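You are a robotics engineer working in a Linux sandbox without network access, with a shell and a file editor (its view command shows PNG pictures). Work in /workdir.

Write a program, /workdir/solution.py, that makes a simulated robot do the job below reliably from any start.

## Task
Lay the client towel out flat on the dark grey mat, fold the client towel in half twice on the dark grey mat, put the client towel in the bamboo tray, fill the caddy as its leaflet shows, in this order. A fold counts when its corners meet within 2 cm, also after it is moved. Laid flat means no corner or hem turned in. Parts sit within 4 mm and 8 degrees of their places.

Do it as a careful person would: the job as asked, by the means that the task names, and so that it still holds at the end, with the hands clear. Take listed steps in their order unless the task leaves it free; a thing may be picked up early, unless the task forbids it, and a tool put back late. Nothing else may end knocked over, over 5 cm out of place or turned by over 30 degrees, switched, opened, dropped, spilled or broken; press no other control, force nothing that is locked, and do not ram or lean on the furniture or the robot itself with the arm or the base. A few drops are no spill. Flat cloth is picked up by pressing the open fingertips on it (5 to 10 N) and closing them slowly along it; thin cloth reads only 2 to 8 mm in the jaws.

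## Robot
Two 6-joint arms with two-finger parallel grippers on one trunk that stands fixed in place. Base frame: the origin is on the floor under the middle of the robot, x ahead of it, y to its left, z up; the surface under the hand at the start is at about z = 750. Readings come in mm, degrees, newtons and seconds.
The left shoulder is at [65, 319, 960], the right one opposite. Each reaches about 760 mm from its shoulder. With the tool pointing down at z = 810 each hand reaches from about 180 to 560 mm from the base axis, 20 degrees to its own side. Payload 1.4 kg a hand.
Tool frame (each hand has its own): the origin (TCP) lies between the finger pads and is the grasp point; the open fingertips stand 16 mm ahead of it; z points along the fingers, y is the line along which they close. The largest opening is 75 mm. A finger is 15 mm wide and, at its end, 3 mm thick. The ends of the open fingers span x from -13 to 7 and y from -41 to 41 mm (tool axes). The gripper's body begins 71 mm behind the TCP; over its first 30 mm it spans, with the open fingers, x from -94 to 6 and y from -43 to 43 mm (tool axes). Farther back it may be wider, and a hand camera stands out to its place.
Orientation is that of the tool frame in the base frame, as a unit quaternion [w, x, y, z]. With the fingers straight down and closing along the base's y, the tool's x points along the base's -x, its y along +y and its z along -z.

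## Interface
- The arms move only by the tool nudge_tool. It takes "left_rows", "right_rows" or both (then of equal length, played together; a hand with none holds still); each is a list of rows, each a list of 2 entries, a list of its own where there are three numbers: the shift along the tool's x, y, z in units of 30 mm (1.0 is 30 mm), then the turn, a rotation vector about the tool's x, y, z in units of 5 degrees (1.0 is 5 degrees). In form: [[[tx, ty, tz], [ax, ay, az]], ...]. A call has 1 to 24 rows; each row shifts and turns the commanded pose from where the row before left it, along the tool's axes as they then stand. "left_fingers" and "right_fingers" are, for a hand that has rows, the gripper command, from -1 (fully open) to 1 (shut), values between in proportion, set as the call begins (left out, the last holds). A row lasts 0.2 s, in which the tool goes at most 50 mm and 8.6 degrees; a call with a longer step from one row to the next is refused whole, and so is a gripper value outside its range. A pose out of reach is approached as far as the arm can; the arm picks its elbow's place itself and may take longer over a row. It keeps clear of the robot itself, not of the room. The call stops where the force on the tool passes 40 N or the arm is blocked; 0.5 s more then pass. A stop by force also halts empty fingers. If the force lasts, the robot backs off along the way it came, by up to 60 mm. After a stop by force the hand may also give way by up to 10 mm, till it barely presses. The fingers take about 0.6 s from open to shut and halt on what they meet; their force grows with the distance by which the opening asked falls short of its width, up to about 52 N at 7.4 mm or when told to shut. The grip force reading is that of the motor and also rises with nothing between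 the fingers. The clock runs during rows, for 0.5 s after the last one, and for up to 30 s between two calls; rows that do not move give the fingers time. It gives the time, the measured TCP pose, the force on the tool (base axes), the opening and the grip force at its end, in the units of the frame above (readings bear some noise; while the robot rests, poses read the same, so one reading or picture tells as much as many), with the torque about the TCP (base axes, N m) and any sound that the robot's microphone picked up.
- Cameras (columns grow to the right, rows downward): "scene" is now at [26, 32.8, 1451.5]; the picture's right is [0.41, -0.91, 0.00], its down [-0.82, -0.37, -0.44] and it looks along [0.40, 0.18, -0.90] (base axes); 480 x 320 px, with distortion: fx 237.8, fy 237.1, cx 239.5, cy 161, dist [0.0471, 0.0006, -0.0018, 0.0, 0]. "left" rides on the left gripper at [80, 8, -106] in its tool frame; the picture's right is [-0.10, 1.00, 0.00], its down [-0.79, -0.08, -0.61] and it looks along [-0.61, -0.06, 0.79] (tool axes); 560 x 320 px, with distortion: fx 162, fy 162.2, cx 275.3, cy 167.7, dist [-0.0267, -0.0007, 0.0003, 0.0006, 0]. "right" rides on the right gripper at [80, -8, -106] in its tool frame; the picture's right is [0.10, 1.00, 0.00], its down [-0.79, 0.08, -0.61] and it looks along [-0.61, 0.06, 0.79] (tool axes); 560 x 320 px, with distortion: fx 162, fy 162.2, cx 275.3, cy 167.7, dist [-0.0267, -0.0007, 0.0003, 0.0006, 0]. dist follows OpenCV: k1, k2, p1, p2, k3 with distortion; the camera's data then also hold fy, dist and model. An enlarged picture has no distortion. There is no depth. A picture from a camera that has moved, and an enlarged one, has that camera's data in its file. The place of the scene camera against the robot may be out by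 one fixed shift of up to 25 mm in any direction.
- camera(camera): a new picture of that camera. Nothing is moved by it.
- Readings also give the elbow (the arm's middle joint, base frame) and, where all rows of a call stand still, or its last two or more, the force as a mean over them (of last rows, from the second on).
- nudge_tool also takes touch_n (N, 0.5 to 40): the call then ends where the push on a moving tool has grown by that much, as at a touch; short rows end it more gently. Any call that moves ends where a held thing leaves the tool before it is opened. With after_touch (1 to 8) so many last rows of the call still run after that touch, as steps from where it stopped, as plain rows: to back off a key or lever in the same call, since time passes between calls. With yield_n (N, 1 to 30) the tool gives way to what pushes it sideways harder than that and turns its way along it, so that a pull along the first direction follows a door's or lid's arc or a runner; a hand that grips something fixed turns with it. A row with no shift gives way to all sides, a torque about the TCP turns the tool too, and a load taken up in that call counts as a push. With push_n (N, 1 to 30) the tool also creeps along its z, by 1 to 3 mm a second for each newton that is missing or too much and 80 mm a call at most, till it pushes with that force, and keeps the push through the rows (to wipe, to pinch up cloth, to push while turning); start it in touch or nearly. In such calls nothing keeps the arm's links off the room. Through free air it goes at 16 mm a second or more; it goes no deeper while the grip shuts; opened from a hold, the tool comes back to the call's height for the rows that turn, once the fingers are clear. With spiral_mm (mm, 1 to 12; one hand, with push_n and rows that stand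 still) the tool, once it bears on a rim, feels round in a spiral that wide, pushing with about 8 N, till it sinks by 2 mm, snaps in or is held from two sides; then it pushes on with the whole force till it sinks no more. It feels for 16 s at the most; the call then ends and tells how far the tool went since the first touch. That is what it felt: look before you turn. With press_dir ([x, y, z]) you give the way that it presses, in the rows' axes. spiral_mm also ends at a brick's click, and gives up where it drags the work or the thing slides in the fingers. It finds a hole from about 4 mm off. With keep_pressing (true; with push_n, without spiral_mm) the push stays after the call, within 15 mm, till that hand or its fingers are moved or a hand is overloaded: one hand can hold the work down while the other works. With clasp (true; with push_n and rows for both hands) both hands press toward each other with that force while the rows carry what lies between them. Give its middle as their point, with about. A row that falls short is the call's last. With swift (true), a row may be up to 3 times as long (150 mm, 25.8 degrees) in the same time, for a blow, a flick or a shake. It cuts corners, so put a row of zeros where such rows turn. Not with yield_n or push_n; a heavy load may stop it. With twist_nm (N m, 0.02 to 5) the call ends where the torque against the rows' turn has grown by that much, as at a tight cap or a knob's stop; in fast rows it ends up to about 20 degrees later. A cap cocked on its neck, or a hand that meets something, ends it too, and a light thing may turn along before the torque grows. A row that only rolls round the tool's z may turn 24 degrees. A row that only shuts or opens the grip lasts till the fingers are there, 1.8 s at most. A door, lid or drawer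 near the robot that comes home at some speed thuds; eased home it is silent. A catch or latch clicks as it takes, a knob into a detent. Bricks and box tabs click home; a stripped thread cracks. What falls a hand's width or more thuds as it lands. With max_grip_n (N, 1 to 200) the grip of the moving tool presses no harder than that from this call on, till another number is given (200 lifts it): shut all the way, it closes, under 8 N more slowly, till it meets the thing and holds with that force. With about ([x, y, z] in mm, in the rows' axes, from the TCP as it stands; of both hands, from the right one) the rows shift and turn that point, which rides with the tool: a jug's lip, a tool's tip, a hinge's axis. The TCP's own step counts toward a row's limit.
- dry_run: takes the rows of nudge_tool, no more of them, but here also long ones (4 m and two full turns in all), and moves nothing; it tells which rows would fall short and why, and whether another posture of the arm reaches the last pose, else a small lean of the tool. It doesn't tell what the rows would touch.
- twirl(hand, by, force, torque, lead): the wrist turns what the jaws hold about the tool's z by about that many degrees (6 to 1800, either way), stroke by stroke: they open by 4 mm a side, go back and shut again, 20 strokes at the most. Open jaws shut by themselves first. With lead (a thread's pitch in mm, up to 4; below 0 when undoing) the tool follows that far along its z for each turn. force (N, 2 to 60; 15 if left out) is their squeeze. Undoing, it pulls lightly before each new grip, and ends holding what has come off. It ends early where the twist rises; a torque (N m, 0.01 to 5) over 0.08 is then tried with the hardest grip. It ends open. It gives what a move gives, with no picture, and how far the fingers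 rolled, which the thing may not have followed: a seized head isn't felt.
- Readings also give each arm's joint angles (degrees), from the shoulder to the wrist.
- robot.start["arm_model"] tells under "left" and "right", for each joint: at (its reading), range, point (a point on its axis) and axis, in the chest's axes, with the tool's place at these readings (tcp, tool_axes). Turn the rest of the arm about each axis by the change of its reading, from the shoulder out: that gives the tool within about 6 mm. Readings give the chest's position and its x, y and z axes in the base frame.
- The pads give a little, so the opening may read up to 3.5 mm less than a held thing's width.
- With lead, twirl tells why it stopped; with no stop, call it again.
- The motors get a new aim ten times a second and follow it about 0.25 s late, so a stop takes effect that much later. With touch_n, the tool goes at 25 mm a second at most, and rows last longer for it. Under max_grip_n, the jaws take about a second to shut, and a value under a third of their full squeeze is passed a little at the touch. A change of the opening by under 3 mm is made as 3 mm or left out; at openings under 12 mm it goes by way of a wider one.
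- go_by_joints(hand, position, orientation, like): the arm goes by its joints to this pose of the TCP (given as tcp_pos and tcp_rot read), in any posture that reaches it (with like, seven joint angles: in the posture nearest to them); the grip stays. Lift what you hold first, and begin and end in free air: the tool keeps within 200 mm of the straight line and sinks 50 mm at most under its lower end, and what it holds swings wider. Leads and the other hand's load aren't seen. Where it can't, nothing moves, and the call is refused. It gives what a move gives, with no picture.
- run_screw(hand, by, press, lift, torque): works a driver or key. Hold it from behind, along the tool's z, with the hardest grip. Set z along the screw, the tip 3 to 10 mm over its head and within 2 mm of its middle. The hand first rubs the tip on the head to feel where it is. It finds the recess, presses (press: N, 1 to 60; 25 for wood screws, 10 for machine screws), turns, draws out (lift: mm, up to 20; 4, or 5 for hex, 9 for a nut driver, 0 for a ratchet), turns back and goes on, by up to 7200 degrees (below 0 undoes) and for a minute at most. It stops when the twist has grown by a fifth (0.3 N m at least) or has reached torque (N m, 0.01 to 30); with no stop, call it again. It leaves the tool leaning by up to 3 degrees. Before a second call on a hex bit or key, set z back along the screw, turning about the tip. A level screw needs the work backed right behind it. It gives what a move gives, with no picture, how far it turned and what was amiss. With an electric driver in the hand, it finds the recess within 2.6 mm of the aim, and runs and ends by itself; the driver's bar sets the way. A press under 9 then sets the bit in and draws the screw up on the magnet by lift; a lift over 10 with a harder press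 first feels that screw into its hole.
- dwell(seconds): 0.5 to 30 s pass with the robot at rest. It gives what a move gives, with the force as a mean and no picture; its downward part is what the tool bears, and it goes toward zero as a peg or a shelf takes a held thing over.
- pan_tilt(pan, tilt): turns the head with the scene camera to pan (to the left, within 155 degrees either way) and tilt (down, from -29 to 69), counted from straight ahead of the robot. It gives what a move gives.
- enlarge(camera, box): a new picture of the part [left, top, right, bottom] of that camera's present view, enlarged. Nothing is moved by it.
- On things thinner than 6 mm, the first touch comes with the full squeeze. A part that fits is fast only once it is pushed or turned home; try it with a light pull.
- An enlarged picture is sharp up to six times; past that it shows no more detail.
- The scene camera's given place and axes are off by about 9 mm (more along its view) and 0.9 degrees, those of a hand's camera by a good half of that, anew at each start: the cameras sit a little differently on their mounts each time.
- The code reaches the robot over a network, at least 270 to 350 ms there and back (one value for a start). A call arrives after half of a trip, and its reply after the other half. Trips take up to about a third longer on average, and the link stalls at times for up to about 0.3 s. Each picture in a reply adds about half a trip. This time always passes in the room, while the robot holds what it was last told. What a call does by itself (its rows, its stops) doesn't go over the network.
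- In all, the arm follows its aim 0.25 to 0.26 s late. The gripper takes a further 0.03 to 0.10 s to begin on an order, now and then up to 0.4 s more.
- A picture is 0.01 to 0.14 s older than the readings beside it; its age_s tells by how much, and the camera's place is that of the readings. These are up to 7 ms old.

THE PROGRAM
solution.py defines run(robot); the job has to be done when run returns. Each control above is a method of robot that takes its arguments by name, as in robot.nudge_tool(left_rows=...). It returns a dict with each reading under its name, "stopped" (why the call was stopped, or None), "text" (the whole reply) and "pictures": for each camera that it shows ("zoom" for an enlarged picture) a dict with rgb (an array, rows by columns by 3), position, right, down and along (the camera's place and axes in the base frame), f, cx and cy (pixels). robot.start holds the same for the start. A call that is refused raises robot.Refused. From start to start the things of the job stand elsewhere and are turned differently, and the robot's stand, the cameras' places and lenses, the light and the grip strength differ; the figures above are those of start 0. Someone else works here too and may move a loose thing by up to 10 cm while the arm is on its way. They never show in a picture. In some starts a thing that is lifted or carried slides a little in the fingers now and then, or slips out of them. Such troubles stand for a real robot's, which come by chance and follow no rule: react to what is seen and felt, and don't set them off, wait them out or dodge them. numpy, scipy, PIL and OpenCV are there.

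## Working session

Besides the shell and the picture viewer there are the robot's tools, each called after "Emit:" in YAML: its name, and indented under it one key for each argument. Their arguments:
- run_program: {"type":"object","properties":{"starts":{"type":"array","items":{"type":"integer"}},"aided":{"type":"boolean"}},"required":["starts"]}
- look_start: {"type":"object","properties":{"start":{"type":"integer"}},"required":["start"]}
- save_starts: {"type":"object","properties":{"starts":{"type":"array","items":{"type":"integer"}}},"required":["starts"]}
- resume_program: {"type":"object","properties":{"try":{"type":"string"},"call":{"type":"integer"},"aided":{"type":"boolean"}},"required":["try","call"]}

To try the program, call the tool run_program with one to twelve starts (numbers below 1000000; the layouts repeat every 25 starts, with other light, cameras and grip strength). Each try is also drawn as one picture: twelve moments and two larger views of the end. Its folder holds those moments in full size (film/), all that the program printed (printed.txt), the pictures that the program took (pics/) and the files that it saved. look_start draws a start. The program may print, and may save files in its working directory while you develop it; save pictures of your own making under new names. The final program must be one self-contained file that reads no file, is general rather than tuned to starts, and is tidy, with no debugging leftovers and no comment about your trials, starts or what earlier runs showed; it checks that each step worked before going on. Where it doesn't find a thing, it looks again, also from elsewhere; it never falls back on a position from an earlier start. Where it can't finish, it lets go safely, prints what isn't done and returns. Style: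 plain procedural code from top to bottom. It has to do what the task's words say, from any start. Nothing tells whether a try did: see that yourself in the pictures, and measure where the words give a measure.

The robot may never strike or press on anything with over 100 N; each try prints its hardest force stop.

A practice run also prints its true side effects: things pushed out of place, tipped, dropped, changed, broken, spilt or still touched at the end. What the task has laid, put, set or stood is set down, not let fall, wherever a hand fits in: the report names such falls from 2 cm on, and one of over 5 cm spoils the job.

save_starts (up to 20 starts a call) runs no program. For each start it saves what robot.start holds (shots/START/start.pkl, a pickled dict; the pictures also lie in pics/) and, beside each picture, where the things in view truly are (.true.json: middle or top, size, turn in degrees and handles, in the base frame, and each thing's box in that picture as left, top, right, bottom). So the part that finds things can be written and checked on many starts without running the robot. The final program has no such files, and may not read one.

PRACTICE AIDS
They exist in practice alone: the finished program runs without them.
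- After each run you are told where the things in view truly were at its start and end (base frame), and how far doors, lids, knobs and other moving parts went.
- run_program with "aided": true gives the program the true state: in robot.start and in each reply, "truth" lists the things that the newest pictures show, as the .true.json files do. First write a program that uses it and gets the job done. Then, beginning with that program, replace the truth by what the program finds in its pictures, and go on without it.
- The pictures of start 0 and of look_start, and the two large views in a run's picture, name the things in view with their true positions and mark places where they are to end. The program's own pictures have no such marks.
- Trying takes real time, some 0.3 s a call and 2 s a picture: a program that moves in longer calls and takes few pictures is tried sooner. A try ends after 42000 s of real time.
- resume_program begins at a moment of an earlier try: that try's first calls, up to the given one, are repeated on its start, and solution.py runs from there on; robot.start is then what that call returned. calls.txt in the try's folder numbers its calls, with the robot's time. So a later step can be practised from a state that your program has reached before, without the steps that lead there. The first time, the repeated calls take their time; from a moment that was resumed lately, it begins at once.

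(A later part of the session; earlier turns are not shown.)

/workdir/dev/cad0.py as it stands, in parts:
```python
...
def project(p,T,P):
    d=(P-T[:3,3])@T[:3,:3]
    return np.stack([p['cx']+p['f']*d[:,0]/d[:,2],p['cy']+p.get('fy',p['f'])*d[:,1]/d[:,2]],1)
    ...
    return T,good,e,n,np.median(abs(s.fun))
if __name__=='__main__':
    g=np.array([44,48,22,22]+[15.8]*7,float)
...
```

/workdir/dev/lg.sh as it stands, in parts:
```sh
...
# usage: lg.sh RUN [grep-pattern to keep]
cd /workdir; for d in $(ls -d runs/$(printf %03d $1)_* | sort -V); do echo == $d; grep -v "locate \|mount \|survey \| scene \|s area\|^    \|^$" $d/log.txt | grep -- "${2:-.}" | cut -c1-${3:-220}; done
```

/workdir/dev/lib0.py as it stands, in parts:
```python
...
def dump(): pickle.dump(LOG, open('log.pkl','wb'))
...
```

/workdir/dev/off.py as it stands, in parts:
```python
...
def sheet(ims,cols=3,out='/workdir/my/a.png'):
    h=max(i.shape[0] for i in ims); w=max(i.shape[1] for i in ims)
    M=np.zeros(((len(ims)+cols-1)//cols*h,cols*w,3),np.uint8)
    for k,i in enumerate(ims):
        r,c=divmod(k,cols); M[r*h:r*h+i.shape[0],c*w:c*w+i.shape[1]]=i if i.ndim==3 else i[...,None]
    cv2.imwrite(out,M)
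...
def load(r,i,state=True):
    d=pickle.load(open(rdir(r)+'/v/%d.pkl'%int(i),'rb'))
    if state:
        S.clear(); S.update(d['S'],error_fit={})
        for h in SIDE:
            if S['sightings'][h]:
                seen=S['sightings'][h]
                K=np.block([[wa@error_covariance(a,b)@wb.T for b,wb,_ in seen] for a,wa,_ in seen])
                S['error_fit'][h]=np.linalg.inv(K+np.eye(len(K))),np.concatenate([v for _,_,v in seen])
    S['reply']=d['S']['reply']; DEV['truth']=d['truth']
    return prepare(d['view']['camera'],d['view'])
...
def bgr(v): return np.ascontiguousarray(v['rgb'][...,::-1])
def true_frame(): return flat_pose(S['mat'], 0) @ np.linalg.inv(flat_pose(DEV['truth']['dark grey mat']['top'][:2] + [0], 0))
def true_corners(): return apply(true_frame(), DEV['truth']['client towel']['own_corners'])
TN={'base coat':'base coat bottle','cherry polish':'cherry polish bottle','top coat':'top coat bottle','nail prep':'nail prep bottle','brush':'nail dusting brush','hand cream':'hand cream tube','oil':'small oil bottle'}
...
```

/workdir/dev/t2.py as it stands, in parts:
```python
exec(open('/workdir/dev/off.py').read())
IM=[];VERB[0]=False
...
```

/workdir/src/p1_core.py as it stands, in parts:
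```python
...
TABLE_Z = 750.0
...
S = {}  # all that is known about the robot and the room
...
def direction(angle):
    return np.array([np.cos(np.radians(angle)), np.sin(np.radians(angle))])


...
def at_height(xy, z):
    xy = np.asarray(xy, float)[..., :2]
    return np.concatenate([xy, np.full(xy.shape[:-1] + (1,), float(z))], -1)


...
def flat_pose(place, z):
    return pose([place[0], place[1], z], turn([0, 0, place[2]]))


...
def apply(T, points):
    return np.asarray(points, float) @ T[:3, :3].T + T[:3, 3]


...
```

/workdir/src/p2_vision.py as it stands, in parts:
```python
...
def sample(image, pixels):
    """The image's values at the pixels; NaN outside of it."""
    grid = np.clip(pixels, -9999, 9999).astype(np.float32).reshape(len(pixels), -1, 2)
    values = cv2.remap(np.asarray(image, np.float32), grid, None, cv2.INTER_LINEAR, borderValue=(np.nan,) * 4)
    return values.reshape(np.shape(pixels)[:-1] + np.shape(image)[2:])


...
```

```bash
cd /workdir && sed -n '31,62p' dev/off.py | cut -c1-260; cat > dev/kset.py <<'E'
exec(open('/workdir/dev/off.py').read())
import re
def kset(runs):
    out=[]
    for d in sorted(sum((glob.glob('/workdir/runs/%03d_*'%r) for r in runs),[])):
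        L=[l for l in open(d+'/log.txt') if ' CLOSE ' in l]; name='%d_%s'%(int(os.path.basename(d)[:3]),d.split('start')[1])
        for a,b in zip(L[::2],L[1::2]):
            V=[]
            for l in (a,b):
                m=re.search(r'CLOSE (\w+) (\d+) \[([^\]]*)\] (\[.*\])',l); i=int(m.group(2)); r=load(name,i); V.append(r[0] if isinstance(r,tuple) else r)
                t=pickle.load(open(d+'/v/%d.pkl'%i,'rb'))['truth']
            F=flat_pose(S['mat'],0)@np.linalg.inv(flat_pose(t['dark grey mat']['top'][:2]+[0],0))
            out.append(dict(name=name+' '+m.group(1)[:2]+' %d'%i,views=V,c=np.array(m.group(3).split(),float),C=apply(F,t['client towel']['own_corners'])[eval(m.group(4))]))
    return out
if __name__=='__main__':
    K=kset([68,69,70,76]); pickle.dump(K,open('/workdir/my/K.pkl','wb')); ims=[]
    for k in K:
        for v in k['views']:
            m=np.ascontiguousarray(v['rgb'][...,::-1])
            for j,u in enumerate(project(v,k['C'])): cv2.circle(m,(int(u[0]),int(u[1])),3,(0,0,255) if j==3 else (255,0,255),-1)
            m=cv2.resize(m[:,120:440],None,fx=.6,fy=.6,interpolation=cv2.INTER_AREA); cv2.putText(m,k['name'],(2,11),0,.4,(0,255,255)); ims.append(m)
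    sheet(ims,10)
E
python3 dev/kset.py
```

```text
if os.path.exists('/workdir/my/a.png'): os.remove('/workdir/my/a.png')
DEV=dict(truth={},calls=0)
np.set_printoptions(legacy='1.25')
def record(*a): pass
def keep(*a): pass
def save(*a): pass
def tw(*a): pass
def rdir(r):
    a,b=r.split('_'); return '/workdir/runs/%03d_start%s'%(int(a),b)
def load(r,i,state=True):
    d=pickle.load(open(rdir(r)+'/v/%d.pkl'%int(i),'rb'))
    if state:
        S.clear(); S.update(d['S'],error_fit={})
        for h in SIDE:
            if S['sightings'][h]:
                seen=S['sightings'][h]
                K=np.block([[wa@error_covariance(a,b)@wb.T for b,wb,_ in seen] for a,wa,_ in seen])
                S['error_fit'][h]=np.linalg.inv(K+np.eye(len(K))),np.concatenate([v for _,_,v in seen])
    S['reply']=d['S']['reply']; DEV['truth']=d['truth']
    return prepare(d['view']['camera'],d['view'])
def ids(r): return sorted(int(os.path.basename(f)[:-4]) for f in glob.glob(rdir(r)+'/v/*.pkl'))
def bgr(v): return np.ascontiguousarray(v['rgb'][...,::-1])
def true_frame(): return flat_pose(S['mat'], 0) @ np.linalg.inv(flat_pose(DEV['truth']['dark grey mat']['top'][:2] + [0], 0))
def true_corners(): return apply(true_frame(), DEV['truth']['client towel']['own_corners'])
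TN={'base coat':'base coat bottle','cherry polish':'cherry polish bottle','top coat':'top coat bottle','nail prep':'nail prep bottle','brush':'nail dusting brush','hand cream':'hand cream tube','oil':'small oil bottle'}
def true_mid(n): return apply(true_frame(),DEV['truth'][TN.get(n,n)]['centre'])
def draw(m,v,n,T,c=(0,255,0),k=1):
    for u in project(v,apply(T,silhouette(n,apply(np.linalg.inv(T),v['pose'][:3,3]))[0][::2]))*k+(k-1)/2:
        if 0<=u[0]<m.shape[1]-1 and 0<=u[1]<m.shape[0]-1: m[int(u[1]+.5),int(u[0]+.5)]=c
def tp(*a): pass
def save_part(*a): pass
def true_miss(): return ''
```

View /workdir/my/a.png

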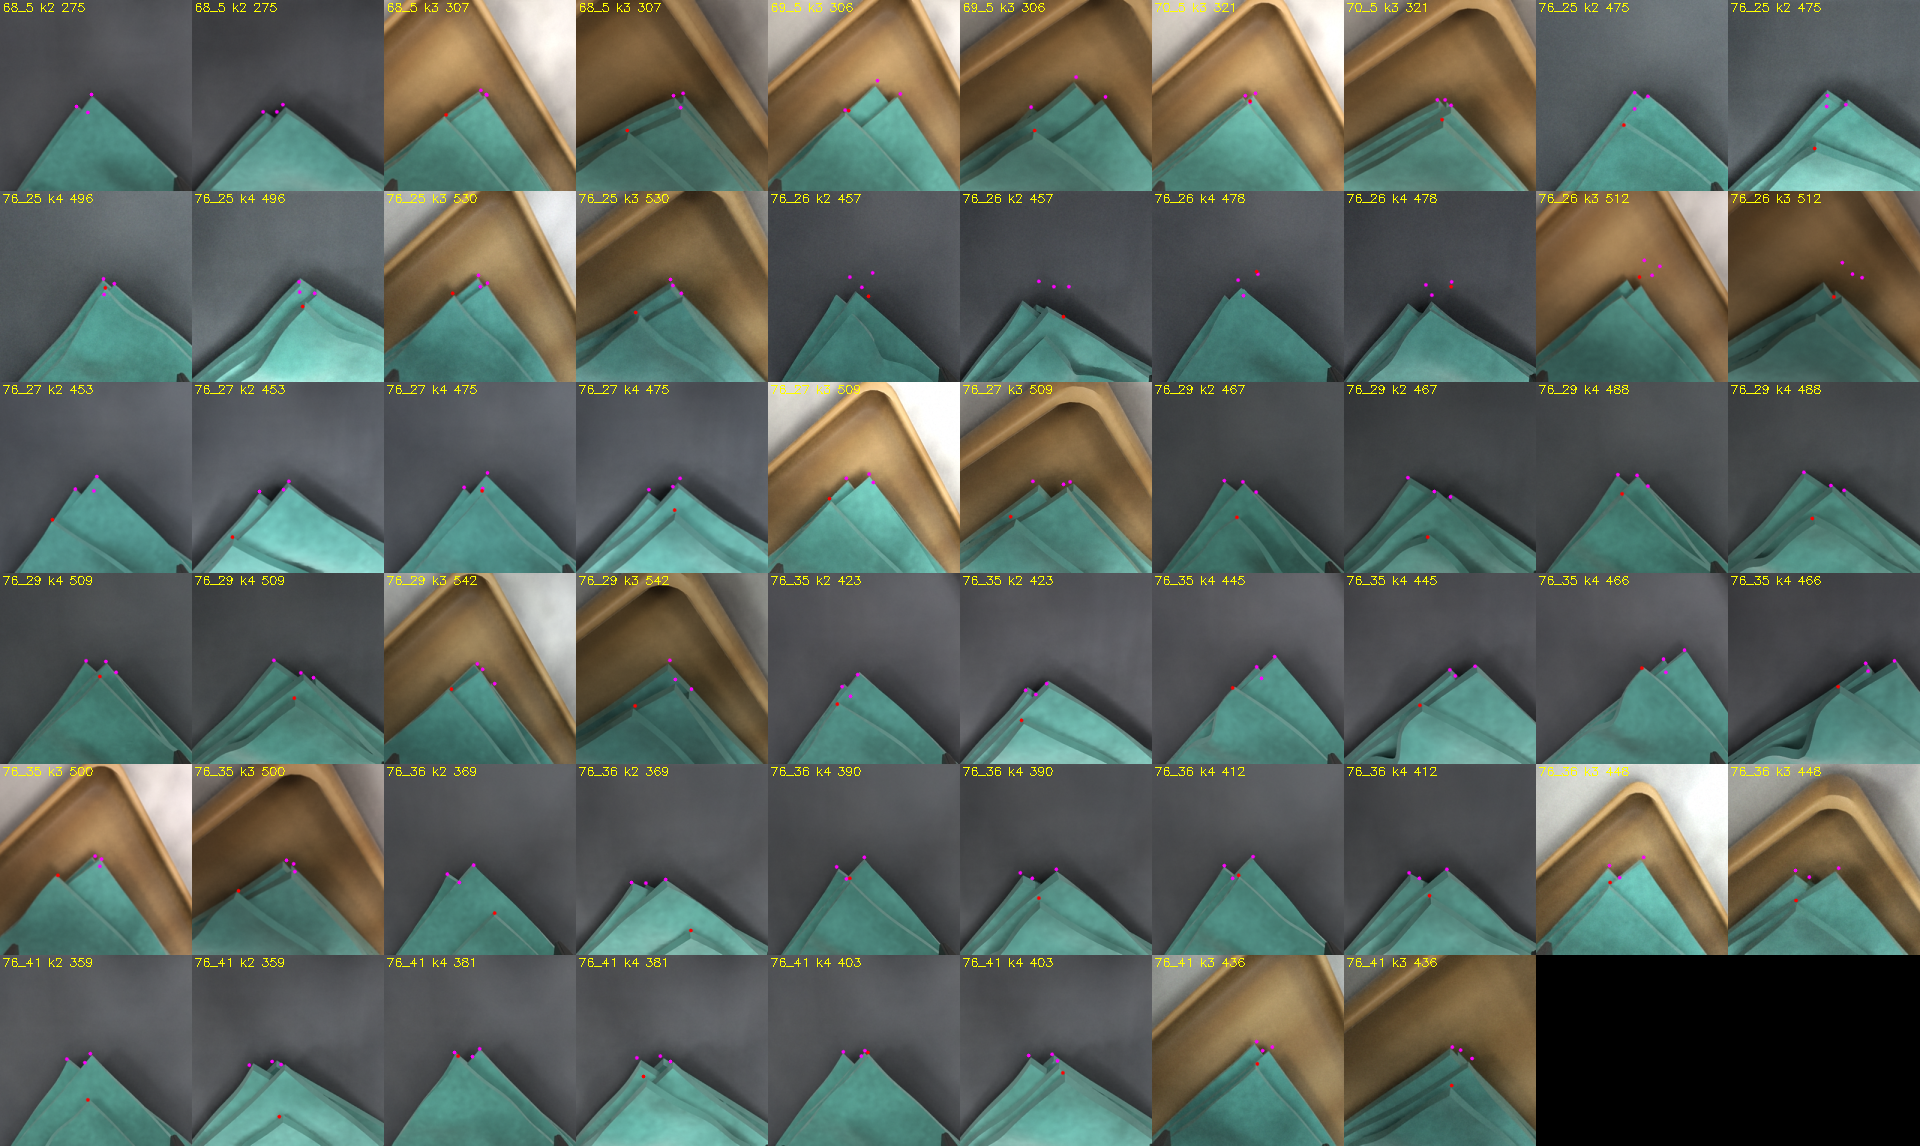

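```bash
cd /workdir && grep -h "survey\|scene" runs/076_start26/log.txt | head -3 | cut -c1-250; cat > dev/k1.py <<'E'
exec(open('/workdir/dev/off.py').read())
K=pickle.load(open('/workdir/my/K.pkl','rb'))
def edge_map(view, corner, yaw, z):
    steps = np.arange(-15, 75, 0.4)
    ground = corner + np.stack(np.meshgrid(steps, steps, indexing="ij"), -1) @ direction(yaw - np.array([0, 90])).T
    colours = np.log(sample(view["image"], project(view, at_height(ground, z))) + 0.03)
    colours[..., 0] = 2 * (colours[..., 0] - colours[..., 1])
    g = np.array(np.gradient(cv2.GaussianBlur(colours[..., :2], (0, 0), 0.9), axis=(0, 1)))
    return ground, colours, g
ims=[]
for k in K[:30]:
    for v in k['views']:
        z=TABLE_Z+(27 if 'k3' in k['name'] else 23)
        G,c,g=edge_map(v,k['c'],0,z)
        e=np.nan_to_num(np.sqrt((g**2).sum(0)))
        m=np.zeros(e.shape[:2]+(3,),np.uint8); m[...,2]=np.clip(e[...,0]*4000,0,255); m[...,1]=np.clip(e[...,1]*4000,0,255)
        m=np.ascontiguousarray(m[:190,:190]); cv2.putText(m,k['name'],(2,11),0,.4,(255,255,255)); ims.append(m)
sheet(ims,10)
E
python3 dev/k1.py
```

```text
6|11s survey [402. 274.   0.] [393. -20.   9.] [530.  562.5 100. ] [35.9 69.3 32.1]
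9|11s scene [ 19.3  13.4 -19.2  -0.3   0.4  -0.5  -4.9 -19.6  -1.8   3.2  11.6  -1.6] {'mat': 85, 'caddy': 434, 'tray': 109}
48|77s    in hole scene base coat 0.09
```

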